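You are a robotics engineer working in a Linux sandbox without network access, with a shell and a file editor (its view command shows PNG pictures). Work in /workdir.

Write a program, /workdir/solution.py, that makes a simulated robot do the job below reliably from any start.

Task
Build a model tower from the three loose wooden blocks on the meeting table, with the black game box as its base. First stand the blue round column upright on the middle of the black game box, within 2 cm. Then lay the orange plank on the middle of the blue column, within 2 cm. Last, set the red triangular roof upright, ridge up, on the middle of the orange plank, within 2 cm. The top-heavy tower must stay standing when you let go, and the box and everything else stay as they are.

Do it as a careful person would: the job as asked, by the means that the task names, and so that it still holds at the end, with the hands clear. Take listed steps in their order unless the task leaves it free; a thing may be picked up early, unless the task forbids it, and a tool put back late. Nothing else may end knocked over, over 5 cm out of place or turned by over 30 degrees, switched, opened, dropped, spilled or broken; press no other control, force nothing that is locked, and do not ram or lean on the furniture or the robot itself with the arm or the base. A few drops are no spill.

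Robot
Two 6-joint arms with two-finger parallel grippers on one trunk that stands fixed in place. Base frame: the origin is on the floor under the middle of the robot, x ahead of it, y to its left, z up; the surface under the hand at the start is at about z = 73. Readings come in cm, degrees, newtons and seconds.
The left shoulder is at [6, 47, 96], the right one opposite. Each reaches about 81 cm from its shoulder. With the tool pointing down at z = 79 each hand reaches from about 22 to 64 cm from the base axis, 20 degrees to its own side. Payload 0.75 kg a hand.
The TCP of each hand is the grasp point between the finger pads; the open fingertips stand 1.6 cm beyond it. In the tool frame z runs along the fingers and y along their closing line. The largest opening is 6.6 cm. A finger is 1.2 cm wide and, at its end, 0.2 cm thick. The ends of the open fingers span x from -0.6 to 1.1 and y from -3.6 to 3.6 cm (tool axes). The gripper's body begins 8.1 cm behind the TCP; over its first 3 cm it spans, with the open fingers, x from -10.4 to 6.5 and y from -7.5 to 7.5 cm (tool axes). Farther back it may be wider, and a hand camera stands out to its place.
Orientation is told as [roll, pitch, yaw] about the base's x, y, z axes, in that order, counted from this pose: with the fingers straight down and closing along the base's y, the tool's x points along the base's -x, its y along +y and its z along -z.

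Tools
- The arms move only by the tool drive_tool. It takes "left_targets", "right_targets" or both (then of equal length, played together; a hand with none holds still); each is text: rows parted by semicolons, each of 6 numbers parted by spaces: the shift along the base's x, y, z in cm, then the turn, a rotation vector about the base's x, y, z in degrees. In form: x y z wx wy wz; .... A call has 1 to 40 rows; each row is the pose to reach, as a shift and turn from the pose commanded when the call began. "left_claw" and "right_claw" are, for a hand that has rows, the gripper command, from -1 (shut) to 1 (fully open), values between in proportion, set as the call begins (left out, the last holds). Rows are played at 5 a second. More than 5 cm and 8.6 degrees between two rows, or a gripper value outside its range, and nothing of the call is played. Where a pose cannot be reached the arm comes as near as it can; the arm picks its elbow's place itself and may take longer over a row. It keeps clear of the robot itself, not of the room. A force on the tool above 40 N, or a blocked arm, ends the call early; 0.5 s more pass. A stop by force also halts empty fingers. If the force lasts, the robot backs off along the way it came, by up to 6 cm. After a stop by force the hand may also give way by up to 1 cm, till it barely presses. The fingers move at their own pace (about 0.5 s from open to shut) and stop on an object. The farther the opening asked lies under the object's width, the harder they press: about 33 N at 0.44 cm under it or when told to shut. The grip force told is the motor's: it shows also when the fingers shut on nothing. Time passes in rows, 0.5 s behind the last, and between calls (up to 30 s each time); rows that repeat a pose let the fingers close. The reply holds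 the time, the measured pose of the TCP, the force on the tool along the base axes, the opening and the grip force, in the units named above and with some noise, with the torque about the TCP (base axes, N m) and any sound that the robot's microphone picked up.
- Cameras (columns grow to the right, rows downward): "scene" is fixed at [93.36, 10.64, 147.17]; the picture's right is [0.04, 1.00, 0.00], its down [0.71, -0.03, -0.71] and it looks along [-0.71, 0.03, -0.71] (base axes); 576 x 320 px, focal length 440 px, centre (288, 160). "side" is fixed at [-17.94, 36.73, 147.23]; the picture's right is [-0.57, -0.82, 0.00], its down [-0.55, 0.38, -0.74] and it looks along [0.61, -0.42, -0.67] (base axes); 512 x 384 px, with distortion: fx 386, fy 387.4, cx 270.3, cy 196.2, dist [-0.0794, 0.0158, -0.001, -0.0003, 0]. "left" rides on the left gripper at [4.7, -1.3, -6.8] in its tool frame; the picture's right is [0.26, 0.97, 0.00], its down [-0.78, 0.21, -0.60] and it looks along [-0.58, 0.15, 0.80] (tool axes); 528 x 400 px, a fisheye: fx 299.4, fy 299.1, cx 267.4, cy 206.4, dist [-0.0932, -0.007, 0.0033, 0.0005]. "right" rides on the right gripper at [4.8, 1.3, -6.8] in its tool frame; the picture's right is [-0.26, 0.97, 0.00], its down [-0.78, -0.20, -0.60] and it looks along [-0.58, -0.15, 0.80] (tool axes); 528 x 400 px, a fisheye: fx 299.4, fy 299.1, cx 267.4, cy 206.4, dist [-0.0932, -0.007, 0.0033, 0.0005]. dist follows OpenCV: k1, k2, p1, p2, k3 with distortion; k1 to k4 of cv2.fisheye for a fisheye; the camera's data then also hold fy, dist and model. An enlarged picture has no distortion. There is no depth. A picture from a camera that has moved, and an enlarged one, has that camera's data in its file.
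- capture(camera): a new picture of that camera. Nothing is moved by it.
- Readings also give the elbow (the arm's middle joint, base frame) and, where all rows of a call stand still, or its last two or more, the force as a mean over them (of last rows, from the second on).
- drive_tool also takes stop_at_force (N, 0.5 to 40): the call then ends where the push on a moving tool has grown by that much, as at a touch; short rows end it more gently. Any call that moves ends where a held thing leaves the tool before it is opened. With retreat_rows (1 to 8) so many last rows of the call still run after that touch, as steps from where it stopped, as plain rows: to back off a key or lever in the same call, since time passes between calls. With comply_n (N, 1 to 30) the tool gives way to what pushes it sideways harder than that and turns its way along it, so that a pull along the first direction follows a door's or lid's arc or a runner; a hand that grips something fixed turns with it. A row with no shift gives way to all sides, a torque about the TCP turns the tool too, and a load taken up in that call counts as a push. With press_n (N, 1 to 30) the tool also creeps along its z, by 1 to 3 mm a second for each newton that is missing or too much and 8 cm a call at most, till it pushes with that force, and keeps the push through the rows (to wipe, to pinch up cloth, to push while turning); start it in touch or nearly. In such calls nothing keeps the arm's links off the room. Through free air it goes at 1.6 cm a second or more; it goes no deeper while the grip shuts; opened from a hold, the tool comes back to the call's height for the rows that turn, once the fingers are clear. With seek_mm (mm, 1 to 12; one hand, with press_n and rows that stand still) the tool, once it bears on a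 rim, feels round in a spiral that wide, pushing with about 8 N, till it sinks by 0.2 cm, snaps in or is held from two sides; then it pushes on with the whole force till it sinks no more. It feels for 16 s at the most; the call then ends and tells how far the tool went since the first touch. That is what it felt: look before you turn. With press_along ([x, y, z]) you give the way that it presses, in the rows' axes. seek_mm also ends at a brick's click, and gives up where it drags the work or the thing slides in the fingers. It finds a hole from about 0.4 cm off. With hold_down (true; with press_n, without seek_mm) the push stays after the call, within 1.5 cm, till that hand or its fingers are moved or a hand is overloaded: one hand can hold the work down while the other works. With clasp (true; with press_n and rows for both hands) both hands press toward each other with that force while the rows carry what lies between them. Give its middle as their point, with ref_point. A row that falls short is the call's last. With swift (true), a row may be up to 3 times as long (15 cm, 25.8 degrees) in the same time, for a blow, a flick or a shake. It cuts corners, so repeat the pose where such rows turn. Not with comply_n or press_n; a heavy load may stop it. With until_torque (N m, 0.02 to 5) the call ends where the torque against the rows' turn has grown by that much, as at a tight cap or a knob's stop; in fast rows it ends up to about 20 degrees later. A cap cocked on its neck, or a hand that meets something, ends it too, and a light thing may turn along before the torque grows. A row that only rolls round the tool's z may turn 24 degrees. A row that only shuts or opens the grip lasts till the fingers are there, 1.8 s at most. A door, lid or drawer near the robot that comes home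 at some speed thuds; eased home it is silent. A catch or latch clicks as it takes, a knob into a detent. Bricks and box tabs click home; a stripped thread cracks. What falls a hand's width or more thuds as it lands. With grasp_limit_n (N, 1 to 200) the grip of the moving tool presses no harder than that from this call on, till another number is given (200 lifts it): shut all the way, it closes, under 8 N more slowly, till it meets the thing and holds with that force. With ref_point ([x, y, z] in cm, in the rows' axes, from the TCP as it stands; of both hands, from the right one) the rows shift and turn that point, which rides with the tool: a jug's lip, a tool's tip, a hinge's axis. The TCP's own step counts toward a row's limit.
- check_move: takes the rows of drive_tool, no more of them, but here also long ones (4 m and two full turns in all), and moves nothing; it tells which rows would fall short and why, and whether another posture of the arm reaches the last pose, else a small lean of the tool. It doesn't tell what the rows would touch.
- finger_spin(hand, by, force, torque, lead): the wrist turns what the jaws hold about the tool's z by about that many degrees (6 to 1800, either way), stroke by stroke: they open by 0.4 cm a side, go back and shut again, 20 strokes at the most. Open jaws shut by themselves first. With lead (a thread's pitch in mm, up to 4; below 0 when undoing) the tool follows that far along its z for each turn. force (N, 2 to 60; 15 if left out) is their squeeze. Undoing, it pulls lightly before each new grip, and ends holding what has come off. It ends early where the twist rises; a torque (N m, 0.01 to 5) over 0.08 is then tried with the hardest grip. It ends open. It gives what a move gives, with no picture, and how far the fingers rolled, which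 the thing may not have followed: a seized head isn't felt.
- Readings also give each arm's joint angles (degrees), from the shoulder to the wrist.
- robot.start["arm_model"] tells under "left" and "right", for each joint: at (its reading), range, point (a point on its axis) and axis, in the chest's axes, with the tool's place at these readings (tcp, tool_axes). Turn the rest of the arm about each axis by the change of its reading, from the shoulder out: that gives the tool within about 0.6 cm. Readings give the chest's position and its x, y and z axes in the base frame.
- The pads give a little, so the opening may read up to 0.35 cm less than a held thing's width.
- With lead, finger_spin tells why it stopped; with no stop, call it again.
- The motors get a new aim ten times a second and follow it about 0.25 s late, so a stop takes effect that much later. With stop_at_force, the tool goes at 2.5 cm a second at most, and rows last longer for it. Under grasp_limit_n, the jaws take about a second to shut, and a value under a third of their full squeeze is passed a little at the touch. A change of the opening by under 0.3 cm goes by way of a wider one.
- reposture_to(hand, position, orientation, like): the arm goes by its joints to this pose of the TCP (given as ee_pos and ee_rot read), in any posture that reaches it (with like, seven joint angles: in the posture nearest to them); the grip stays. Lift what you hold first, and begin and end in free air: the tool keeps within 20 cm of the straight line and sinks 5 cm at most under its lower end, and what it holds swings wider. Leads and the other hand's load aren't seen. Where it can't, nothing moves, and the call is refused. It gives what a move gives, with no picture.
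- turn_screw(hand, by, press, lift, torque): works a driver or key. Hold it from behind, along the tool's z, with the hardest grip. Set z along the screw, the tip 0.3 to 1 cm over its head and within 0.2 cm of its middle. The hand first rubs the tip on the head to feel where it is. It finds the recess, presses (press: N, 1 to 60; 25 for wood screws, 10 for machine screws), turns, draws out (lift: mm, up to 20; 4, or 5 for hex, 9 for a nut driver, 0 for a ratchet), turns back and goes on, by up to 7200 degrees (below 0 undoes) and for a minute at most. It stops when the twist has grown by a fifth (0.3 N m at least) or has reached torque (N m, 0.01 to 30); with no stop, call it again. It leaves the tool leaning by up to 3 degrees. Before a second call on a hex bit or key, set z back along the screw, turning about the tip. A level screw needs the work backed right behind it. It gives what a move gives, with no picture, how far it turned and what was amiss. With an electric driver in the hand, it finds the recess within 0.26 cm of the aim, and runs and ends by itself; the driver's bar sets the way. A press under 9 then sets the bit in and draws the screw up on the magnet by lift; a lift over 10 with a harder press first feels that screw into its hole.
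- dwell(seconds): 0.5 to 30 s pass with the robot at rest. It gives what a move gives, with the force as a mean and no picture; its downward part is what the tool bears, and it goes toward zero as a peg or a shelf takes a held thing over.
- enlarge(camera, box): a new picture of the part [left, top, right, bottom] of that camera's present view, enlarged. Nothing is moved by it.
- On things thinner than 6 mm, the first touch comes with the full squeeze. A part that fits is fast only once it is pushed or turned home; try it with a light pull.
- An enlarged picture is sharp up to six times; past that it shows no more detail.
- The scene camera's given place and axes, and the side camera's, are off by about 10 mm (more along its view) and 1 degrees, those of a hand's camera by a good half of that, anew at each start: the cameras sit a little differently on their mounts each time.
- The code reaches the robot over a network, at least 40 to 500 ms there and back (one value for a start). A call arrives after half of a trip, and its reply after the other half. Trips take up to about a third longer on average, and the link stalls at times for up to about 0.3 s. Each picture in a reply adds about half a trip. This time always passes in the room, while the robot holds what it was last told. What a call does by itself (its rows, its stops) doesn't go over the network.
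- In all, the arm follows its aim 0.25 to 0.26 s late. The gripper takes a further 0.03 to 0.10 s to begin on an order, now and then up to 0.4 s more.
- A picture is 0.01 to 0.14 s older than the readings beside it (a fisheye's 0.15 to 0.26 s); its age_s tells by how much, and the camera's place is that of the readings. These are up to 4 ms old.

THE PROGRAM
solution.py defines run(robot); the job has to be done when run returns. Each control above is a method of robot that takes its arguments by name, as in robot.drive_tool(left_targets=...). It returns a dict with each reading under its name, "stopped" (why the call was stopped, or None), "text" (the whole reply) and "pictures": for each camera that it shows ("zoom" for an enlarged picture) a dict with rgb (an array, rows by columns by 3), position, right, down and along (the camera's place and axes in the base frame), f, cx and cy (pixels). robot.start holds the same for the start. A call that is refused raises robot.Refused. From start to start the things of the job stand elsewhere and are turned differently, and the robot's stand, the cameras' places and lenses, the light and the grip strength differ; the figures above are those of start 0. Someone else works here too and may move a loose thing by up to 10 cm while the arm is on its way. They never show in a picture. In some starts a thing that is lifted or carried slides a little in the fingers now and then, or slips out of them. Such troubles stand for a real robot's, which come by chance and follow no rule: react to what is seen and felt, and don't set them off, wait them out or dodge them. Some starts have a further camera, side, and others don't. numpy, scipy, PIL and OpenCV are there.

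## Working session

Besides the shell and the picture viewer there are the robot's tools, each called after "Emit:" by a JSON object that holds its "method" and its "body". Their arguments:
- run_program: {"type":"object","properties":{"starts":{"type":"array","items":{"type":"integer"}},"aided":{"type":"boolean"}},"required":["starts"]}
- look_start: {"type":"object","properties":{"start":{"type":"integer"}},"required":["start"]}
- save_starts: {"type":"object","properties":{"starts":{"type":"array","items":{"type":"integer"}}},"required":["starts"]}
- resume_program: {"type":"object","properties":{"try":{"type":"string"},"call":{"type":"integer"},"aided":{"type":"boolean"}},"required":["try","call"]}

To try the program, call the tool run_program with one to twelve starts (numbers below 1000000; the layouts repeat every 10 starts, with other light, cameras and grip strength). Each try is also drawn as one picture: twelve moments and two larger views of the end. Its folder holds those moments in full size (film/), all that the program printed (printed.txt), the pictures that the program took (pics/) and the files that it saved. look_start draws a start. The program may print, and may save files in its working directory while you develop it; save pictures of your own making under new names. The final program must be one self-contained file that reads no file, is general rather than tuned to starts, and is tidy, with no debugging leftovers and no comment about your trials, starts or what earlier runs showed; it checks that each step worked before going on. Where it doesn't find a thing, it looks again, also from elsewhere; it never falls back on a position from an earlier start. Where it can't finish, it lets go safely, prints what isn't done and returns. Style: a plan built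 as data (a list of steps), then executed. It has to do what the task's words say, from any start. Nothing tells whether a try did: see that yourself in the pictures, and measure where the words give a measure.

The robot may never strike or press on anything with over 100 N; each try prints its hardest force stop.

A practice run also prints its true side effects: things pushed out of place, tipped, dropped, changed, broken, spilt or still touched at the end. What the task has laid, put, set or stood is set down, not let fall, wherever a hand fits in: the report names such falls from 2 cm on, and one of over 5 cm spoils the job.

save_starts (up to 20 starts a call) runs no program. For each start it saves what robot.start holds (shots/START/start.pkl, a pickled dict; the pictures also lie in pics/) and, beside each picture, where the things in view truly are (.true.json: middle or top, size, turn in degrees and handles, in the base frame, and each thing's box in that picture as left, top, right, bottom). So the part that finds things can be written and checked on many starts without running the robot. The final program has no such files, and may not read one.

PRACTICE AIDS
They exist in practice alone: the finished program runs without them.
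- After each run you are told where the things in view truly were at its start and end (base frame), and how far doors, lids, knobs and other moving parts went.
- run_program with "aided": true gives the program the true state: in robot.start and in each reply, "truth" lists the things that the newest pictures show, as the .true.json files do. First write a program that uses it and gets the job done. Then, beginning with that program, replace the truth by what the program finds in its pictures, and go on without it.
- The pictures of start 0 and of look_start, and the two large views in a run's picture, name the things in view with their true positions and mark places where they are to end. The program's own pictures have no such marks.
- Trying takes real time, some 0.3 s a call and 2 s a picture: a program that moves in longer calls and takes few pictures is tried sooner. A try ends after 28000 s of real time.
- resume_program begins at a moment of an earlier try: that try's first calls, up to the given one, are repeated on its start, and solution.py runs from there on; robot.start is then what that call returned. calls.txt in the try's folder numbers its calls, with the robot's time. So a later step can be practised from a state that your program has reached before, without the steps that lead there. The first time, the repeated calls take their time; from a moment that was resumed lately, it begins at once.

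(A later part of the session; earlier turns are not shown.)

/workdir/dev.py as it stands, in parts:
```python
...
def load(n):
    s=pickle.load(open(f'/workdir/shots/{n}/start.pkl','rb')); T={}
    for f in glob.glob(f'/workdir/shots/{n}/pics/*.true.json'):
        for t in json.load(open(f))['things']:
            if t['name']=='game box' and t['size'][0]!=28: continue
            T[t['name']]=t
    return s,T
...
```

```bash
cd /workdir && cat src/p6_arm.py src/p7_plan.py
```

```text
# ---------------------------------------------------------------- the arms

PINCH = np.array([0.35, 0.0, 1.1])      # where the fingertips grip, in the tool frame
WRIST = np.array([0.0, 0.0, -20.0])
ARM_LENGTH = 60.6                       # from the shoulder to the wrist
FULLY_OPEN = 6.6
SAG = 2.0                               # how far the tool trails below its command when it rises
STAND_OFF = pose([1.5, 0, -8.0])        # from a grip to where the hand looks at it, in the tool frame
HAND_BODY = np.vstack([cuboid((-3.5, 0, 3.5), np.linspace(-7.5, 7.5, 6), (-12, -8.1)),
                       cuboid((-10.4, -7), (-3, 0, 3), (-14, -11, -8.1)),
                       cuboid((3.5, 6.2), (-3, 0, 3), (-10, -6.7)),
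                       cuboid((-3.5, 3.5), (-3.5, 0, 3.5), (-23, -19, -15.5))])
FINGER_BODY = np.array([[-0.14, 0.3, 1.63], [0.87, 0.3, 1.63], [-1.0, 0.3, -0.7], [1.3, 1.3, -0.7],
                        [-1.8, 0.5, -3.0], [1.8, 2.3, -3.0], [-3.0, 0.8, -5.5], [3.0, 3.1, -5.5]])


def posture(shoulder, poses):
    """For poses of a tool: the arm's stretch, the wrist's three angles and points of the forearm."""
    wrist, fingers = apply(poses, WRIST), poses[..., :3, 2]
    line, stretch = unit(wrist - shoulder), norm(wrist - shoulder)
    level = unit(np.cross(UP, line))
    bend = np.arccos(np.minimum(stretch / ARM_LENGTH, 1))[..., None]
    forearm = line * np.cos(bend) + np.cross(level, line) * np.sin(bend)
    hinge = unit(np.cross(forearm, fingers))
    angles = (angle_about(forearm, level, hinge), angle_about(hinge, forearm, fingers),
              angle_about(fingers, hinge, poses[..., :3, 1]))
    points = [wrist - back * forearm + 3 * (side * level - UP) for back in (5, 10, 15) for side in (-1, 1)]
    return stretch, angles, np.stack(points, -2)


def hand_pose(pinch, yaw, lean):
    """The tool's pose with the fingertips at a point, facing `yaw` and leaning forward by `lean`."""
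    return pose(pinch, rot([0, 0, yaw]) @ rot([0, -lean, 0]) @ FINGERS_DOWN) @ pose(-PINCH)


def blend(start, end, shares, anchor=PINCH, spin=0.0):
    """Poses between two poses; the anchor goes straight, and `spin` adds a full turn either way."""
    yaw = wrap(bearing(end[:3, 1]) - bearing(start[:3, 1])) + spin
    rest = turn_of(rot([0, 0, -yaw]) @ end[:3, :3] @ start[:3, :3].T)
    shares = np.asarray(shares, float)[:, None]
    axes = rot(shares * yaw * UP) @ rot(shares * rest) @ start[:3, :3]
    return pose((1 - shares) * apply(start, anchor) + shares * apply(end, anchor), axes) @ pose(-anchor)


def paced(path, stride, turn):
    """The path in even steps, no longer than `stride` cm and `turn` degrees."""
    steps = np.array([step_between(*pair) for pair in zip(path, path[1:])])
    ticks = np.r_[0, np.cumsum(np.maximum(norm(steps[:, :3]) / stride, norm(steps[:, 3:]) / turn) + 1e-6)]
    count = int(np.ceil(ticks[-1]))
    places = np.interp(np.linspace(0, ticks[-1], count + 1), ticks, np.arange(len(path)))
    starts = np.minimum(places.astype(int), len(steps) - 1)
    return np.array([moved(path[start], steps[start] * (place - start)) for start, place in zip(starts, places)])


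class Errors:
    """How a tool lies against its reading: by a lasting part, and one that changes with the posture."""

    LASTING = (0.6, 0.6, 0.3, 2.0, 2.3, 1.2, 4.0)   # a shift; turns about the arm's axes and the tool's z
    PASSING = (0.4, 0.4, 0.35, 1.1, 1.1, 1.1)
    MEMORY = 40.0                                   # the way over which the passing part is forgotten

    def __init__(self, shoulder):
        self.shoulder = shoulder
        self.unknown = doubt_of(self.LASTING + self.PASSING)
        self.values, self.covariance = np.zeros(len(self.unknown)), self.unknown

    def step(self, tool):
        return self._effect(tool) @ self.values

    def doubt(self, tool):
        return self._effect(tool) @ self.covariance @ self._effect(tool).T

    def learn(self, tool, correction, doubt):
        """Takes in a correction of the tool's pose, and the doubt that remains after it."""
        gain = self.covariance @ self._effect(tool).T @ np.linalg.inv(self.doubt(tool))
        self.values = self.values + gain @ correction
        self.covariance = self.covariance + gain @ (doubt - self.doubt(tool)) @ gain.T

    def fade(self, step):
        """Allows for a move of the tool."""
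        way = 0.5 + norm(step[:3]) + 0.3 * norm(step[3:])
        kept = np.repeat([1, np.exp(-way / self.MEMORY)], [len(self.LASTING), len(self.PASSING)])
        self.values = kept * self.values
        self.covariance = np.outer(kept, kept) * self.covariance + (1 - kept ** 2) * self.unknown

    def _effect(self, tool):
        ahead = unit((apply(tool, WRIST) - self.shoulder) * [1, 1, 0])
        axes = np.array([ahead, np.cross(UP, ahead), UP, tool[:3, 2]])
        turns = np.hstack([np.radians(np.cross(axes, 12 * tool[:3, 2])), axes])
        return np.hstack([np.eye(6, 3), turns.T, np.eye(6)])


class Hand:
    """One arm with its gripper and camera. Its poses are true ones, as far as pictures have told."""

    def __init__(self, robot, side):
        self.robot, self.side = robot, side
        self.sign = 1 if side == "left" else -1
        self.shoulder = np.array([6.0, 47.0 * self.sign, 96.0])
        self.errors = Errors(self.shoulder)
        self.lead = np.zeros(6)         # of the command against the reading
        self.load = None                # the block that it holds
        self.hold = None                # that block's pose in the tool frame
        self.parked = False
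        self.reading = np.eye(4)
        self._read(robot.start)
        self.last_view = None
        self.mount = None
        self.mounts = []                # the camera's place as judged from pictures of the open fingers

    @property
    def pose(self):
        return moved(self.reading, self.errors.step(self.reading))

    @property
    def doubt(self):
        return self.errors.doubt(self.reading)

    @property
    def play(self):
        """How far the tool may lie beside where it is believed to."""
        return np.sqrt(np.trace(self.doubt[:2, :2]))

    def learn(self, view):
        """Takes in where a view of its camera has shown the tool to be."""
        correction = step_between(self.reading, view.carrier) - self.errors.step(self.reading)
        self.errors.learn(self.reading, correction, view.doubt)

    def calibrate(self, picture):
        told = inverse(self.reading) @ told_pose(picture)
        mount, support = fit_mount(picture, told, self.opening)
        self.mounts.append((step_between(told, mount), support ** 8))
        steps, weights = zip(*self.mounts)
        self.mount = moved(told, np.average(steps, 0, np.add(weights, 1e-6)))

    def capture(self):
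        self._read(self.robot.dwell(seconds=0.5))
        self._check_load()
        return self.robot.capture(camera=self.side)["pictures"][self.side]

    def view(self, picture, screens):
        view = self.last_view = View(picture, self.pose, self.doubt, self.mount)
        view.screens, view.held = screens, (self.load, self.hold) if self.load else None
        Fingers(self.opening).cover(view)
        return view

    def follow(self, path):
        """Moves along a path through free air, and comes to rest on or a little above its end."""
        path = paced(path, *((1.6, 5.0) if self.load else (2.5, 7.0)))[1:]
        start = moved(self.reading, self.lead)
        shares = np.linspace(1, 0, len(path) + 1)[1:]
        leads = np.outer(shares, self.lead * [1, 1, 0, 1, 1, 1]) + [0, 0, SAG, 0, 0, 0]
        commands = [moved(self._as_read(frame), lead) for frame, lead in zip(path, leads)]
        for first in range(0, len(commands), 24):
            batch = commands[first:first + 24]
            self._drive([step_between(start, command) for command in batch])
            start = batch[-1]
            if norm(self.reading[:3, 3] - start[:3, 3]) > 5:
                raise Trouble(f"the {self.side} arm fell short of its path")

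    def ease(self, goal, stride=1.0, tolerance=0.15, tries=3):
        """Closes in on a pose in short steps, each corrected by the readings, unless it has sunk past it."""
        count = int(np.ceil(norm(apply(goal, PINCH) - apply(self.pose, PINCH)) / stride + 1e-6))
        for index, stage in enumerate(blend(self.pose, goal, np.minimum(np.arange(count + tries) + 1, count) / count)):
            miss = step_between(self.reading, self._as_read(stage))
            if index >= count and (miss[2] > 0.3 or norm(miss[:3]) < tolerance and norm(miss[3:]) < 1.2):
                break
            if norm(miss[:3]) > stride + 5:
                raise Trouble(f"the {self.side} arm does not follow")
            rows = int(max(norm(miss[:3]) / 1.0, norm(miss[3:]) / 3.0)) + 1
            self._drive([miss * (row + 1) / rows for row in range(rows)])

    def touch_down(self, gap, patience=1.0):
        """Sinks till the held block is felt to rest, and says whether it does.

        Friction holds the arm up as well, so before the gap is closed the command has to go on
        in vain by as much as `patience`.
        """
        floor, pressed = self.reading[2, 3] - gap, 0.0
        while self.reading[2, 3] > floor - 1.4:
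            height = self.reading[2, 3]
            step = np.clip(height - floor - 0.1, 0.2, 0.4)
            self._drive([np.r_[-step * UP, 0, 0, 0]])
            sunk = height - self.reading[2, 3]
            pressed = pressed + step - sunk if sunk < step / 2 else 0.0
            if pressed > (patience if self.reading[2, 3] > floor + 0.15 else 0.1):
                if pressed > 0.45:
                    self._drive([np.r_[(pressed - 0.2) * UP, 0, 0, 0]])
                return True
        return False

    def back_off(self):
        self.follow(np.array([self.pose, self.pose @ STAND_OFF]))

    def shut(self):
        self._drive(np.zeros((5, 6)), claw=-1)

    def take_up(self, block, frame):
        """Notes that it holds a block that lay in this pose; the fingers have squared and centred it."""
        hold = inverse(self.pose) @ frame
        across = hold[:3, 1] * np.sign(hold[1, 1] or 1)
        turn = unit(np.cross(across, [0, 1, 0])) * np.degrees(np.arccos(min(across[1], 1)))
        middle = apply(hold, block.middle) * [1, 0, 1]
        self.load, self.hold = block, pose(middle, rot(turn) @ hold[:3, :3]) @ pose(-block.middle)

    def release(self):
        self.load = self.hold = None
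        self._drive(np.zeros((4, 6)), claw=1)

    def _as_read(self, true_pose):
        return moved(true_pose, -self.errors.step(true_pose))

    def _drive(self, rows, claw=None):
        command = moved(moved(self.reading, self.lead), rows[-1])
        order = {f"{self.side}_targets": "; ".join(" ".join(f"{value:.3f}" for value in row) for row in rows)}
        if claw is not None:
            order[f"{self.side}_claw"] = claw
        self.parked = False
        try:
            reply = self.robot.drive_tool(**order)
        except self.robot.Refused as refusal:
            raise Trouble(f"a move was refused: {refusal}") from refusal
        self._read(reply)
        self.lead = np.clip(step_between(self.reading, command), [-1.2, -1.2, -1, -4, -4, -4], [1.2, 1.2, 3, 4, 4, 4])
        if reply["stopped"]:
            self.lead = np.zeros(6)
        self._check_load()
        if reply["stopped"]:
            raise Trouble(f"the {self.side} arm was stopped: {reply['stopped']}")

    def _check_load(self):
        if self.load and self.opening < 1.5:
            lost, self.load, self.hold = self.load, None, None
            raise Trouble(f"the {lost.name} is no longer between the fingers")

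    def _read(self, reply):
        turn = Rotation.from_euler("xyz", reply[f"{self.side}_ee_rot"], degrees=True).as_matrix()
        before, self.reading = self.reading, pose(reply[f"{self.side}_ee_pos"], turn @ FINGERS_DOWN)
        self.errors.fade(step_between(before, self.reading))
        self.opening = float(reply[f"{self.side}_grip_width"])


# ---------------------------------------------------------------- choosing grips and paths

UNFIT = 100.0                           # the cost of anything that can't be done
RELAY_COST = 4.0                        # of putting a block down on the way and gripping it anew
HOVER = 4.0                             # how high over its place a block is first held


def excess(value, fine, limit, weight):
    """A cost that grows from nothing at `fine` to `weight` at `limit`, past which it is unfit."""
    share = np.maximum((value - fine) / (limit - fine), 0)
    return weight * share ** 2 + UNFIT * (share > 1)


@dataclass
class Leg:
    """One carry: a hand takes a block with a grip (the tool in the block's frame) and puts it down."""
    hand: Hand
    block: Block
    grip: np.ndarray
    spot: np.ndarray            # a pose on the table to put it down in; None for the tower
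    cost: float


class Planner:
    """Weighs poses of a hand by the arm's reach and by their distance from things."""

    def __init__(self, hands, poses, room):
        self.hands, self.poses, self.room = hands, poses, room
        self.unrest = 0.0               # chance in the costs, so that what has failed is tried otherwise
        self.dice = np.random.default_rng(0)

    def cost(self, hand, tools, aside=None):
        """The cost of each pose of the tool. `aside` is a block that the fingers are meant to reach."""
        stretch, (roll, pitch, twist), forearm = posture(hand.shoulder, tools)
        cost = (excess(stretch, 53.5, 58.5, 3) + excess(stretch, 32, 26, 2) + excess(abs(roll), 45, 100, 2)
                + excess(pitch, 30, 14, 2) + excess(pitch, 105, 120, 2) + excess(abs(twist), 40, 168, 0.8))
        chosen = cost < UNFIT
        tools = tools[chosen]
        fingers = FINGER_BODY + [0, FULLY_OPEN / 2, 0]
        fingers = apply(tools, np.vstack([fingers, fingers * [1, -1, 1]]))
        body = apply(tools, HAND_BODY)
        extra = excess(self._gap(body, aside), 3.5, 0.8, 2) + excess(self._gap(fingers, aside), 1.5, 0.1, 1.2)
        extra += 12 * self.room.danger_at(np.concatenate([fingers, body], -2)).max(-1) ** 1.5
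        extra += 3 * self.room.danger_at(forearm[chosen]).max(-1) ** 1.5
        cost[chosen] += extra
        return cost

    def _gap(self, points, aside=None):
        gap = points[..., 2].min(-1) - TABLE_Z
        for block, frame in self.poses.items():
            if block is not aside:
                gap = np.minimum(gap, block.gap(frame, points).min(-1))
        return gap

    def approach_cost(self, hand, tools, block, putting):
        """The cost of taking a block at each pose of the tool, or of putting it down there."""
        cost = np.full(tools.shape[:-2], 3 * UNFIT)
        lean = tilt_of(-tools[..., :3, 2])
        possible = (lean < 56) & (abs(tools[..., 2, 1]) < 0.2)
        tools = tools[possible]
        stages = [tools, tools @ STAND_OFF] + [moved(tools, HOVER * UP)] * putting
        costs = np.array([self.cost(hand, stage, block) for stage in stages])
        cost[possible] = 0.6 * costs[0] + 0.4 * costs.max(0) + 0.6 * (lean[possible] / 45) ** 4
        return cost

    def places(self, block, base):
        """The poses of a block on the middle of its base, and the cost of each."""
        middle = apply(self.poses[base], [0, 0, base.height])
        yaws = np.arange(0, 360, 10.0)
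        frames = pose(middle, rot(np.outer(yaws + bearing(self.poses[base][:3, 0]), UP)))
        cost = 1.0 * np.sin(np.radians(yaws)) ** 2 * (base is PLANK)
        return (frames @ block.flips[:, None]).reshape(-1, 4, 4), np.tile(cost, len(block.flips))

    @staticmethod
    def grips(block):
        """Grips across the block's width at every lean, and their costs. A skew one is a last resort."""
        skews = [0] if block.round else [0, -12, 12, -22, 22, -32, 32]
        choices = [(skew, lean) for skew in skews for lean in np.arange(-180, 180, 7.5) if skew == 0 or abs(lean) < 56]
        grips = np.array([hand_pose(block.grip_height * UP, skew, lean) for skew, lean in choices])
        return grips, np.array([0.4 * (skew != 0) + abs(skew) / 9 for skew, _ in choices])

    def next_leg(self, block, base):
        """The carry to the tower; or to a spot of the table, where that makes the rest much easier.

        With no base, it is the carry to the handiest spot of the table.
        """
        grips, grip_cost = self.grips(block)
        sources = block.alike(self.poses[block])
        takes = [self.approach_cost(hand, sources[:, None] @ grips, block, False) + grip_cost for hand in self.hands]
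        puts = np.zeros((len(self.hands), len(grips)))
        if base:
            frames, frame_cost = self.places(block, base)
            puts = np.array([(self.approach_cost(hand, frames[:, None] @ grips, block, True)
                              + frame_cost[:, None]).min(0) for hand in self.hands])

        def best_leg(onward, spot):
            costs = self._stirred(np.array(takes) + onward[:, None])
            side, source, grip = np.unravel_index(np.argmin(costs), costs.shape)
            return Leg(self.hands[side], block, inverse(self.poses[block]) @ sources[source] @ grips[grip],
                       spot, costs.min())

        legs = [best_leg(puts, None)] if base else []
        if not legs or legs[0].cost > RELAY_COST + 1:
            for spot in self._table_poses(block):
                alike = block.alike(spot)[:, None] @ grips
                there = np.array([self.approach_cost(hand, alike, block, True).min(0) for hand in self.hands])
                legs.append(best_leg(there + (there + grip_cost + puts).min() + RELAY_COST, spot))
        leg = min(legs, key=lambda leg: leg.cost, default=None)
        if leg is None or leg.cost >= UNFIT:
            raise Trouble(f"neither hand can get at the {block.name} and take it to its place")
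        return leg

    def _table_poses(self, block):
        others = {other: frame for other, frame in self.poses.items() if other is not block}
        spots = self.room.spots(others)
        reach = np.max([norm(spots - hand.shoulder) for hand in self.hands], 0)
        spots = spots[np.argsort(reach + 0.3 * norm(spots - self.poses[block][:3, 3]))[:60:2]]
        return [block.resting(0, spot, yaw) for spot in spots for yaw in ([0] if block.round else range(0, 180, 30))]

    def aside(self, block, near):
        """Steady poses for a block that is only to be put down on the table, and the cost of each."""
        frames = np.array([block.resting(rest, spot, yaw) for spot in self.room.spots(self.poses)[::3]
                           for rest in range(len(block.rests)) for yaw in range(0, 360, 30)]).reshape(-1, 4, 4)
        frames = frames[apply(frames, block.middle)[:, 2] < TABLE_Z + 3]
        cost = 0.05 * norm(frames[:, :2, 3] - near[:2]) + 5.0 * (frames[:, 2, 2] < 0.9)
        return (frames @ block.flips[:, None]).reshape(-1, 4, 4), np.tile(cost, len(block.flips))

    def best_place(self, hand, frames, frame_cost=0.0):
        """Of the poses for the block in the hand, the handiest; None if none can be reached."""
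        tools = frames @ inverse(hand.hold)
        yaw = wrap(bearing(tools[:, :3, 1]) - bearing(hand.pose[:3, 1]))
        cost = self.approach_cost(hand, tools, hand.load, True) + frame_cost + 0.3 * abs(yaw) / 180
        return frames[np.argmin(self._stirred(cost))] if np.any(cost < UNFIT) else None

    def vantage(self, hand, base, tool):
        """A pose beside this one from which the hand's camera sees a base past the held block."""
        side = unit(tool[:3, 1] * [1, 1, 0])
        stands = np.array([moved(tool, across * side + ahead * np.cross(side, UP))
                           for across in (-9, -6, 6, 9) for ahead in (-3, 0, 3, 6)])
        view, shown = copy(hand.last_view), []
        for view.carrier in stands:
            shown.append(base.looks(view, self.poses[base])[0])
        cost = self.cost(hand, stands) - 4 * np.array(shown) + 0.03 * norm(stands[:, :3, 3] - hand.pose[:3, 3])
        return stands[np.argmin(self._stirred(cost))]

    def _stirred(self, cost):
        return cost + self.unrest * self.dice.random(cost.shape)

    def route(self, hand, goal):
        """The best path to a pose: up or back, across at some height, straight or in a bow, and down."""
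        start, shares = hand.pose, np.linspace(0, 1, 25)
        side = np.cross(UP, unit(goal[:3, 3] - start[:3, 3]))
        heights = np.arange(min(apply(start, PINCH)[2], apply(goal, PINCH)[2]), 104, 2.5)
        paths = []
        for back, spin, anchor in product((0, 6), (0, 360, -360), (PINCH, WRIST)):
            direct = blend(start @ pose(-back * UP), goal, shares, anchor, spin)
            if abs(np.diff(posture(hand.shoulder, direct)[1][2])).max() > 180:
                continue
            for bow, height in product((0, -7, 7, -14, 14), heights if len(heights) else [0]):
                across = direct.copy()
                across[:, :3, 3] += bow * np.outer(np.sin(np.pi * shares), side)
                across[:, 2, 3] += np.maximum(0, height - apply(across, PINCH)[:, 2])
                across = self._within_reach(hand, across)
                paths.append(np.concatenate([blend(start, direct[0], [0, 0.5]), blend(direct[0], across[0], [0, 0.33, 0.67]),
                                             across, blend(across[-1], goal, [0.33, 0.67, 1])]))
        if not paths:
            raise Trouble(f"the {hand.side} wrist can't turn that far")
        paths = np.array(paths)
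        cost = self.cost(hand, paths)
        front = apply(paths, [PINCH + [0, 3.5, 0.5], PINCH + [0, -3.5, 0.5]])
        if hand.load:
            front = apply(paths @ hand.hold, hand.load.cores[::len(hand.load.cores) // 30])
            cost += 12 * self.room.danger_at(front).max(-1) ** 1.5
        cost += excess(self._gap(front), 3.5, -0.5, 8)
        travelled = np.cumsum(norm(np.diff(apply(paths, [PINCH, WRIST]), axis=1)).mean(-1), -1)
        steps = np.diff(travelled, prepend=0)
        amid = (travelled > 3) & (travelled < travelled[:, -1:] - 3)
        total = 0.04 * np.sum((cost[:, 1:] + 0.6) * steps, -1) + 0.3 * np.max(cost[:, 1:] * amid, -1)
        best = np.argmin(total)
        if np.max(cost[best, 1:] * amid[best]) >= UNFIT:
            raise Trouble(f"there is no free path for the {hand.side} hand")
        return paths[best]

    @staticmethod
    def _within_reach(hand, tools):
        line = apply(tools, WRIST) - hand.shoulder
        pulled = tools.copy()
        pulled[:, :2, 3] -= np.maximum(0, norm(line) - 58.0)[:, None] * unit(line[:, :2])
        return pulled
```

```bash
cd /workdir && ls runs/007_start3 && sed -n 80,125p runs/007_start3/calls.txt | cut -c1-260; for r in 2 4 5; do echo == $r; grep -E "Trouble|LEG|route|place|vantage|touch_down" runs/007_start$r/printed.txt | cut -c1-140; done
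```

```text
calls.txt
film
film.png
log.pkl
pics
printed.txt
solution.py
80 124.8 s capture
81 125.8 s drive_tool
82 127.0 s drive_tool
83 128.0 s drive_tool
84 129.2 s dwell
85 129.5 s capture
86 131.6 s drive_tool
87 132.8 s dwell
88 133.0 s capture
89 135.9 s drive_tool
90 137.8 s drive_tool
91 142.2 s drive_tool
92 142.5 s capture
93 142.8 s capture
94 144.1 s dwell
95 144.4 s capture
96 145.9 s dwell
97 146.2 s capture
98 164.6 s drive_tool
99 165.9 s dwell
100 166.1 s capture
101 167.4 s drive_tool
102 168.3 s drive_tool
103 169.5 s drive_tool
104 170.4 s drive_tool
105 171.4 s drive_tool
106 172.3 s drive_tool
107 173.2 s drive_tool
108 174.2 s drive_tool
109 175.1 s drive_tool
110 176.0 s drive_tool
111 177.2 s dwell
112 177.5 s capture
113 178.6 s drive_tool
114 179.7 s drive_tool
115 180.6 s drive_tool
116 181.6 s drive_tool
117 182.8 s dwell
118 183.0 s capture
119 185.1 s drive_tool
120 186.3 s dwell
121 186.6 s capture
122 190.5 s drive_tool
123 192.5 s drive_tool
124 197.0 s drive_tool
125 197.3 s capture
== 2
  0 LEG blue column right cost 3.7 skew 0 [52.3  4.3 75.5] yaw 50 lean 37 d 56.6 q [ 3. 28. -5.] 
  0   route l worst 0.0 top 101
  1   route r worst 0.6 top 105
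 24   place [ 49.6 -11.7  79.5] yaw 73 lean 38 d 46.2 q [ 52.  32. -84.]
 24   route r worst 1.4 top 84
 36    touch_down True gap 0.12 moved [-0.    0.04 -0.23  0.04  0.14  0.11]
 40 LEG orange plank left cost 10.1 skew -12 [54.7 13.6 74. ] yaw 35 lean 22 d 56.9 q [ 24.  64. -87.] RELAY [30.  6.]
 40   route r worst 0.1 top 101
 41   route l worst 1.0 top 103
 62   place [30.  6. 74.] yaw -93 lean 21 d 41.5 q [-29.  26.  63.]
 62   route l worst 1.8 top 80
 87    touch_down True gap 0.57 moved [-0.07  0.05 -0.9   0.01 -0.   -0.  ]
 91 LEG orange plank right cost 0.8 skew 0 [30.1  6.  74. ] yaw 89 lean 15 d 53.6 q [  9.  47. -31.] 
 91   route l worst 0.0 top 101
 92   route r worst 0.0 top 103
114   place [ 49.4 -11.9  82.9] yaw 83 lean 15 d 52.8 q [ 13.  59. -54.]
114   vantage [-8.25  6.99  0.  ]
114   route r worst 0.0 top 87
117   route r worst 0.0 top 87
131    touch_down True gap 0.78 moved [-0.01 -0.04 -0.92 -0.   -0.09  0.06]
135 LEG red roof right cost 0.8 skew 0 [ 28.9 -15.9  74.3] yaw 46 lean -15 d 44.4 q [ 2. 60.  6.] 
135   route r worst 0.0 top 90
157   place [ 49.2 -11.8  85.1] yaw -98 lean -16 d 52.5 q [ 14.  61. 126.]
157   vantage [-9.32 -1.79  0.  ]
157   route r worst 0.4 top 89
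161   route r worst 0.4 top 90
178    touch_down True gap 0.44 moved [-0.    0.02 -0.46  0.08 -0.31 -0.18]
182   route r worst 0.5 top 101
== 4
  0 LEG blue column right cost 1.2 skew 0 [45.7  6.6 75.5] yaw 40 lean 37 d 54.6 q [-23.  26.  34.] 
  0   route l worst 1.3 top 104
  1   route r worst 0.4 top 105
 21   place [ 41.2 -19.9  79.5] yaw 103 lean 38 d 40.9 q [  52.   50. -119.]
 21   route r worst 0.3 top 83
 37    touch_down True gap 0.42 moved [ 0.11  0.09 -0.37  0.24 -0.4  -0.27]
 41 LEG orange plank right cost 1.9 skew 0 [ 66.3 -22.   74. ] yaw 1 lean 38 d 54.1 q [-36.  28.  54.] 
 41   route r worst 0.5 top 87
 66   place [ 41.4 -19.7  82.9] yaw -17 lean 37 d 39.0 q [-54.  45. 109.]
 66   vantage [5.47 7.75 0.  ]
 66   route r worst 0.1 top 87
 69   route r worst 0.2 top 87
 84    touch_down True gap 0.63 moved [ 0.05  0.04 -0.61  0.07 -0.18  0.12]
 88 LEG red roof right cost 1.6 skew 0 [ 23.5 -20.2  74.3] yaw 177 lean 23 d 36.5 q [  22.   51. -147.] 
 88   route r worst 1.1 top 94
Trouble: the red roof is not where it was seen.
103   route r worst 0.5 top 101
110 LEG red roof right cost 2.4 skew 0 [ 21.  -14.4  74.3] yaw 175 lean 22 d 39.3 q [  25.   52. -139.] 
110   route r worst 0.5 top 103
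134   place [ 41.5 -19.9  85.2] yaw -19 lean 23 d 41.8 q [-28.  49.  82.]
134   vantage [-4.76 -4.73  0.  ]
134   route r worst 0.5 top 89
138   route r worst 0.1 top 91
159    touch_down True gap 0.33 moved [ 0.02  0.02 -0.32  0.19 -0.25 -0.02]
163   route r worst 0.1 top 101
== 5
  0 LEG blue column left cost 0.0 skew 0 [41.5 22.6 75.5] yaw -0 lean -0 d 43.3 q [ -0.  46. -34.] 
  0   route r worst 0.1 top 101
  1   route l worst 7.7 top 95
 25   place [35.5  6.  79.3] yaw -3 lean 2 d 50.9 q [  3.  62. -54.]
 25   route l worst 0.0 top 83
 49    touch_down True gap 0.24 moved [ 0.15 -0.13 -0.16 -0.51 -0.14  0.01]
 53 LEG orange plank left cost 1.5 skew 0 [54.6 17.8 74. ] yaw 45 lean 22 d 55.4 q [ 25.  63. -95.] 
 53   route l worst 0.5 top 88
 75   place [35.7  5.8 82.8] yaw -22 lean 22 d 44.9 q [ 21.  40. -51.]
 75   vantage [3.43 8.32 0.  ]
 75   route l worst 0.4 top 87
 78   route l worst 0.0 top 88
100    touch_down True gap 0.35 moved [ 0.01 -0.07 -0.28 -0.21 -0.    0.01]
104 LEG red roof right cost 3.9 skew 0 [ 24.9 -17.7  74.3] yaw 45 lean -22 d 43.1 q [ 4. 65.  7.] 
104   route l worst 0.7 top 101
105   route r worst 0.0 top 104
127   place [35.6  5.8 84.9] yaw -164 lean -21 d 55.7 q [ -18.   62. -123.]
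127   vantage [ -3.2  -10.33   0.  ]
127   route r worst 0.3 top 89
131   route r worst 1.4 top 90
154    touch_down True gap 0.66 moved [ 0.18  0.13 -0.74  0.11 -0.36 -0.11]
158   route r worst 2.4 top 101
```

```bash
cd /workdir && cat dev.py | head -60 && python - <<'E'
import pickle
L=pickle.load(open('runs/007_start3/log.pkl','rb'))
calls=[l for l in L if l[0]=='call']
for i in (86,88,89,119,122,199,202,235,238):
    c=calls[i-1]
    print(i,c[1],{k:(v[:200] if isinstance(v,str) else v) for k,v in c[2].items()})
    if c[1]!='capture': print('   ',c[3]['text'][:700].replace('\n',' | '))
E
```

```text
import glob, pickle, json, sys, time
src=''.join(open(f).read() for f in sorted(glob.glob('/workdir/src/p[0-9]*.py')))
exec(compile(src,'/workdir/all_src.py','exec')); open('/workdir/all_src.py','w').write(src)
np.set_printoptions(precision=2,suppress=True,linewidth=200)
def load(n):
    s=pickle.load(open(f'/workdir/shots/{n}/start.pkl','rb')); T={}
    for f in glob.glob(f'/workdir/shots/{n}/pics/*.true.json'):
        for t in json.load(open(f))['things']:
            if t['name']=='game box' and t['size'][0]!=28: continue
            T[t['name']]=t
    return s,T
def true_lid(T):
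    t=T['game box']; return pose([*t['centre'][:2],77],rot([0,0,t['yaw']]))
def grid(ims,nc,w,path='/workdir/view/a.png'):
    ims=[cv2.resize(np.clip(a,0,255).astype(np.uint8),(w,int(a.shape[0]*w/a.shape[1])),interpolation=cv2.INTER_AREA) for a in ims]
    h=max(a.shape[0] for a in ims)
    ims=[np.pad(a,((0,h-a.shape[0]),(0,0),(0,0))) for a in ims]
    while len(ims)%nc: ims.append(ims[0]*0)
    cv2.imwrite(path,np.vstack([np.hstack(ims[i:i+nc]) for i in range(0,len(ims),nc)])[...,::-1])
BL={'toy column':COLUMN,'toy plank':PLANK,'toy roof':ROOF}
def true_block(t): return pose([*t['centre'][:2],t['foot_top_z'][0]],rot([0,0,t['yaw']]))
class FakeRobot:
    def __init__(s,st): s.start=st
NB={b.name:b for b in (*LOOSE,BOX,PLATE)}
def log_of(run): return pickle.load(open(glob.glob(f'/workdir/runs/{run}*/log.pkl')[0],'rb'))
def looks_of(run):
    """dict(call, picture, state, truth, inspect) for each look of a run"""
    out=[]; n=0; pics={}; tr=None
    for e in log_of(run):
        if e[0]=='call':
            n+=1
            if e[1]=='capture': pics.update(e[3]['pictures']); tr=e[3].get('truth')
        elif e[0]=='look': out.append(dict(call=n,pic=pics[e[1]['side']],st=e[1],truth=tr,inspect=None))
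        elif e[0]=='inspect': out[-1]['inspect']=e[1:]
    return out
def view_of(L):
    st=L['st']; v=View(L['pic'],st['after'],st['doubt'],st['mount']); Fingers(st['opening']).cover(v); v.screens={NB[k]:p for k,p in st['poses'].items()}
    if st['load'] and st['hold2'] is not None: v.held=NB[st['load']],st['hold2']
    return v
def draw(view,shapes,label='',k=2,gamma=.7):
    im=cv2.resize(255*(np.clip(view.rgb,0,255)/255)**gamma,None,fx=k,fy=k).astype(np.uint8)
    cs,_=cv2.findContours(np.uint8(view.fingers),cv2.RETR_LIST,cv2.CHAIN_APPROX_SIMPLE)
    cv2.drawContours(im,[c*k for c in cs],-1,(0,255,255),1)
    for shape,frame in shapes:
        e=shape.edges(view,frame,4); tol=np.maximum(1.5,.09*view.scale(e.points))
        for p,o,w,t in zip(view.pixels(e.points),e.offsets,e.weights,tol):
            cv2.circle(im,tuple(np.int32((p+.5)*k)),2,(0,255,0) if abs(o)<t and w>.15 else (255,255,0) if w>.15 else (255,0,255),-1)
    cv2.putText(im,label,(5,30),0,1,(255,255,0),2)
    return im
86 drive_tool {'left_targets': '0.000 0.000 0.000 0.000 0.000 0.000; 0.000 0.000 0.000 0.000 0.000 0.000; 0.000 0.000 0.000 0.000 0.000 0.000; 0.000 0.000 0.000 0.000 0.000 0.000; 0.000 0.000 0.000 0.000 0.000 0.000', 'left_claw': -1}
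    clock: 131.6 | left_ee_pos: [59.71, 17.91, 75.38] | left_ee_rot: [-1.3, -32.2, 24.7] | left_ft_force: [-18.6, 14.6, 5.7] | left_mean force: [-17.61, 13.35, 5.98] | left_wrist_torque: [-0.2, -0.29, -0.21] | left_grip_width: 3.93 | left_gripper_force: 21.7 | left_joint angles: [37.1, 58.3, 0.0, 60.4, -36.9, 49.9, 82.8] | left_elbow: [28.9, 29.7, 106.68] | right_ee_pos: [25.27, -37.33, 104.83] | right_ee_rot: [0.1, -1.3, 55.4] | right_ft_force: [1.4, 0.1, -0.9] | right_mean force: [0.52, 0.43, 0.02] | right_wrist_torque: [0.01, -0.03, -0.03] | right_grip_width: 6.6 | right_gripper_force: 0.1 | right_joint angles: [26.0, -28.0, 0.0, 118.9, 0.7, 88.0, -29.4] | right_elbow: [-1.88, -50.9, 125.29] | left joints allow a turn about the t
88 capture {'camera': 'left'}
89 drive_tool {'left_targets': '-0.753 -0.277 3.299 0.159 0.102 0.065; -1.512 -0.568 4.680 0.203 0.155 0.076; -2.270 -0.860 6.062 0.247 0.208 0.086; -2.813 -1.217 7.262 0.385 0.268 -1.015; -2.641 -1.814 7.839 0.843 0.347 -5.955; -2.'}
    clock: 135.9 | left_ee_pos: [56.91, 16.0, 81.79] | left_ee_rot: [2.0, -31.0, 13.8] | left_ft_force: [-18.0, 14.4, 1.9] | left_wrist_torque: [-0.34, -0.1, -0.17] | left_grip_width: 0.0 | left_gripper_force: 16.6 | left_joint angles: [39.7, 47.9, 0.0, 67.3, -33.5, 52.0, 72.1] | left_elbow: [26.2, 30.2, 111.69] | right_ee_pos: [25.26, -37.33, 104.83] | right_ee_rot: [0.1, -1.3, 55.4] | right_ft_force: [0.0, 0.1, 0.0] | right_wrist_torque: [0.03, -0.03, -0.02] | right_grip_width: 6.6 | right_gripper_force: 0.0 | right_joint angles: [26.0, -28.0, 0.0, 118.9, 0.7, 88.0, -29.5] | right_elbow: [-1.88, -50.9, 125.29] | left joints allow a turn about the tool's z of: [240.0, -100.0] | chest position: [-0.01, -0.0, 95.99] | chest axes: [[1
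119 drive_tool {'left_targets': '0.000 0.000 0.000 0.000 0.000 0.000; 0.000 0.000 0.000 0.000 0.000 0.000; 0.000 0.000 0.000 0.000 0.000 0.000; 0.000 0.000 0.000 0.000 0.000 0.000; 0.000 0.000 0.000 0.000 0.000 0.000', 'left_claw': -1}
    clock: 185.1 | left_ee_pos: [58.6, 18.04, 75.16] | left_ee_rot: [-1.6, -32.3, 25.0] | left_ft_force: [-15.8, 12.3, 6.2] | left_mean force: [-15.88, 12.11, 6.32] | left_wrist_torque: [-0.21, -0.02, -0.06] | left_grip_width: 3.89 | left_gripper_force: 21.5 | left_joint angles: [37.7, 56.5, 0.0, 64.8, -38.3, 48.0, 85.7] | left_elbow: [28.38, 29.71, 107.6] | right_ee_pos: [25.23, -37.37, 104.88] | right_ee_rot: [0.1, -1.4, 55.4] | right_ft_force: [1.0, -1.2, 0.1] | right_mean force: [0.16, 0.05, -0.18] | right_wrist_torque: [0.0, -0.01, 0.02] | right_grip_width: 6.6 | right_gripper_force: 0.1 | right_joint angles: [26.0, -28.1, 0.0, 118.9, 0.7, 88.0, -29.5] | right_elbow: [-1.98, -50.9, 125.27] | left joints allow a turn about the t
122 drive_tool {'left_targets': '0.004 0.009 3.934 0.097 -0.005 0.065; 0.003 0.006 5.524 0.093 -0.038 0.080; 0.001 0.002 7.114 0.090 -0.071 0.096; -0.000 -0.001 8.704 0.086 -0.104 0.112; -0.002 -0.004 10.294 0.082 -0.137 0.128; -0.00'}
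    clock: 190.5 | left_ee_pos: [59.36, 14.83, 84.99] | left_ee_rot: [0.4, -30.9, 2.4] | left_ft_force: [4.5, -2.6, -0.2] | left_wrist_torque: [-0.29, -0.15, -0.12] | left_grip_width: 0.0 | left_gripper_force: 16.1 | left_joint angles: [37.2, 46.7, 0.0, 62.9, -26.2, 49.0, 53.4] | left_elbow: [26.6, 31.29, 112.21] | right_ee_pos: [25.23, -37.37, 104.88] | right_ee_rot: [0.1, -1.4, 55.4] | right_ft_force: [0.6, 0.4, 0.4] | right_wrist_torque: [0.0, 0.0, -0.01] | right_grip_width: 6.6 | right_gripper_force: 0.0 | right_joint angles: [26.0, -28.1, 0.0, 118.9, 0.7, 88.0, -29.5] | right_elbow: [-1.98, -50.9, 125.27] | left joints allow a turn about the tool's z of: [230.0, -120.0] | chest position: [-0.01, -0.0, 95.99] | chest axes: [[1.0
199 drive_tool {'left_targets': '0.000 0.000 0.000 0.000 0.000 0.000; 0.000 0.000 0.000 0.000 0.000 0.000; 0.000 0.000 0.000 0.000 0.000 0.000; 0.000 0.000 0.000 0.000 0.000 0.000; 0.000 0.000 0.000 0.000 0.000 0.000', 'left_claw': -1}
    clock: 294.8 | left_ee_pos: [24.7, -10.47, 75.0] | left_ee_rot: [0.2, -36.1, -133.3] | left_ft_force: [-5.5, 11.9, 5.5] | left_mean force: [-6.12, 12.85, 6.21] | left_wrist_torque: [0.08, 0.24, -0.07] | left_grip_width: 3.89 | left_gripper_force: 20.7 | left_joint angles: [61.3, 61.3, 0.0, 56.6, 41.6, 57.2, -93.8] | left_elbow: [20.02, 21.38, 105.2] | right_ee_pos: [25.22, -37.37, 104.89] | right_ee_rot: [0.0, -1.4, 55.4] | right_ft_force: [-0.8, -0.5, -0.4] | right_mean force: [-0.03, -0.07, -0.05] | right_wrist_torque: [0.0, 0.01, -0.04] | right_grip_width: 6.6 | right_gripper_force: 0.0 | right_joint angles: [26.0, -28.1, 0.0, 118.9, 0.7, 88.0, -29.5] | right_elbow: [-1.98, -50.9, 125.27] | left joints allow a turn about the 
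202 drive_tool {'left_targets': '0.671 0.732 3.738 0.124 0.138 -0.006; 1.350 1.458 4.999 0.169 0.253 0.026; 2.030 2.184 6.260 0.215 0.368 0.058; 2.728 2.687 7.384 0.177 0.485 1.275; 3.509 2.506 8.072 -0.122 0.605 6.282; 4.350 2.402 8'}
    clock: 299.1 | left_ee_pos: [28.45, -7.95, 81.76] | left_ee_rot: [-1.9, -35.8, -122.8] | left_ft_force: [-13.5, 21.1, 2.9] | left_wrist_torque: [-0.23, -0.18, 0.25] | left_grip_width: 0.0 | left_gripper_force: 16.6 | left_joint angles: [57.2, 50.4, 0.0, 64.5, 40.1, 57.8, -86.1] | left_elbow: [20.6, 24.39, 110.61] | right_ee_pos: [25.22, -37.37, 104.89] | right_ee_rot: [0.0, -1.4, 55.4] | right_ft_force: [0.2, 0.4, 0.3] | right_wrist_torque: [0.02, -0.02, 0.01] | right_grip_width: 6.6 | right_gripper_force: 0.0 | right_joint angles: [26.0, -28.1, 0.0, 118.9, 0.7, 88.0, -29.5] | right_elbow: [-1.98, -50.9, 125.27] | left joints allow a turn about the tool's z of: [80.0, -260.0] | chest position: [-0.01, -0.0, 95.99] | chest axes: 
235 drive_tool {'left_targets': '0.000 0.000 0.000 0.000 0.000 0.000; 0.000 0.000 0.000 0.000 0.000 0.000; 0.000 0.000 0.000 0.000 0.000 0.000; 0.000 0.000 0.000 0.000 0.000 0.000; 0.000 0.000 0.000 0.000 0.000 0.000', 'left_claw': -1}
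    clock: 347.3 | left_ee_pos: [25.82, -8.83, 75.06] | left_ee_rot: [-0.7, -36.6, -130.2] | left_ft_force: [-6.0, 9.5, 1.0] | left_mean force: [-5.67, 8.0, 0.69] | left_wrist_torque: [-0.08, -0.25, 0.16] | left_grip_width: 3.89 | left_gripper_force: 21.0 | left_joint angles: [59.5, 58.7, 0.0, 62.2, 43.6, 55.2, -95.5] | left_elbow: [20.59, 22.29, 106.51] | right_ee_pos: [25.22, -37.37, 104.89] | right_ee_rot: [0.0, -1.4, 55.4] | right_ft_force: [-0.8, 0.4, 0.0] | right_mean force: [-0.19, -0.13, -0.05] | right_wrist_torque: [0.03, 0.01, 0.0] | right_grip_width: 6.6 | right_gripper_force: 0.0 | right_joint angles: [26.0, -28.1, 0.0, 118.9, 0.7, 88.0, -29.5] | right_elbow: [-1.98, -50.9, 125.27] | left joints allow a turn about the to
238 drive_tool {'left_targets': '0.607 0.744 2.221 0.102 0.018 -0.077; 1.219 1.485 3.457 0.169 0.016 -0.129; 1.832 2.227 4.693 0.236 0.015 -0.180; 2.469 2.786 5.844 0.278 0.028 0.521; 3.265 2.374 6.529 0.178 0.115 5.344; 4.118 2.031 '}
    clock: 352.9 | left_ee_pos: [35.92, -7.51, 85.69] | left_ee_rot: [-1.1, -36.1, -90.7] | left_ft_force: [-7.6, 10.1, 2.2] | left_wrist_torque: [-0.13, -0.3, 0.12] | left_grip_width: 0.0 | left_gripper_force: 16.3 | left_joint angles: [54.5, 43.4, 0.0, 69.9, 33.0, 41.8, -56.7] | left_elbow: [20.49, 26.71, 113.71] | right_ee_pos: [25.22, -37.37, 104.89] | right_ee_rot: [0.0, -1.4, 55.4] | right_ft_force: [-0.2, 0.4, -0.7] | right_wrist_torque: [0.02, 0.04, 0.0] | right_grip_width: 6.6 | right_gripper_force: 0.1 | right_joint angles: [26.0, -28.1, 0.0, 118.9, 0.7, 88.0, -29.5] | right_elbow: [-1.98, -50.9, 125.27] | left joints allow a turn about the tool's z of: [110.0, -230.0] | chest position: [-0.01, -0.0, 95.99] | chest axes: [
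```

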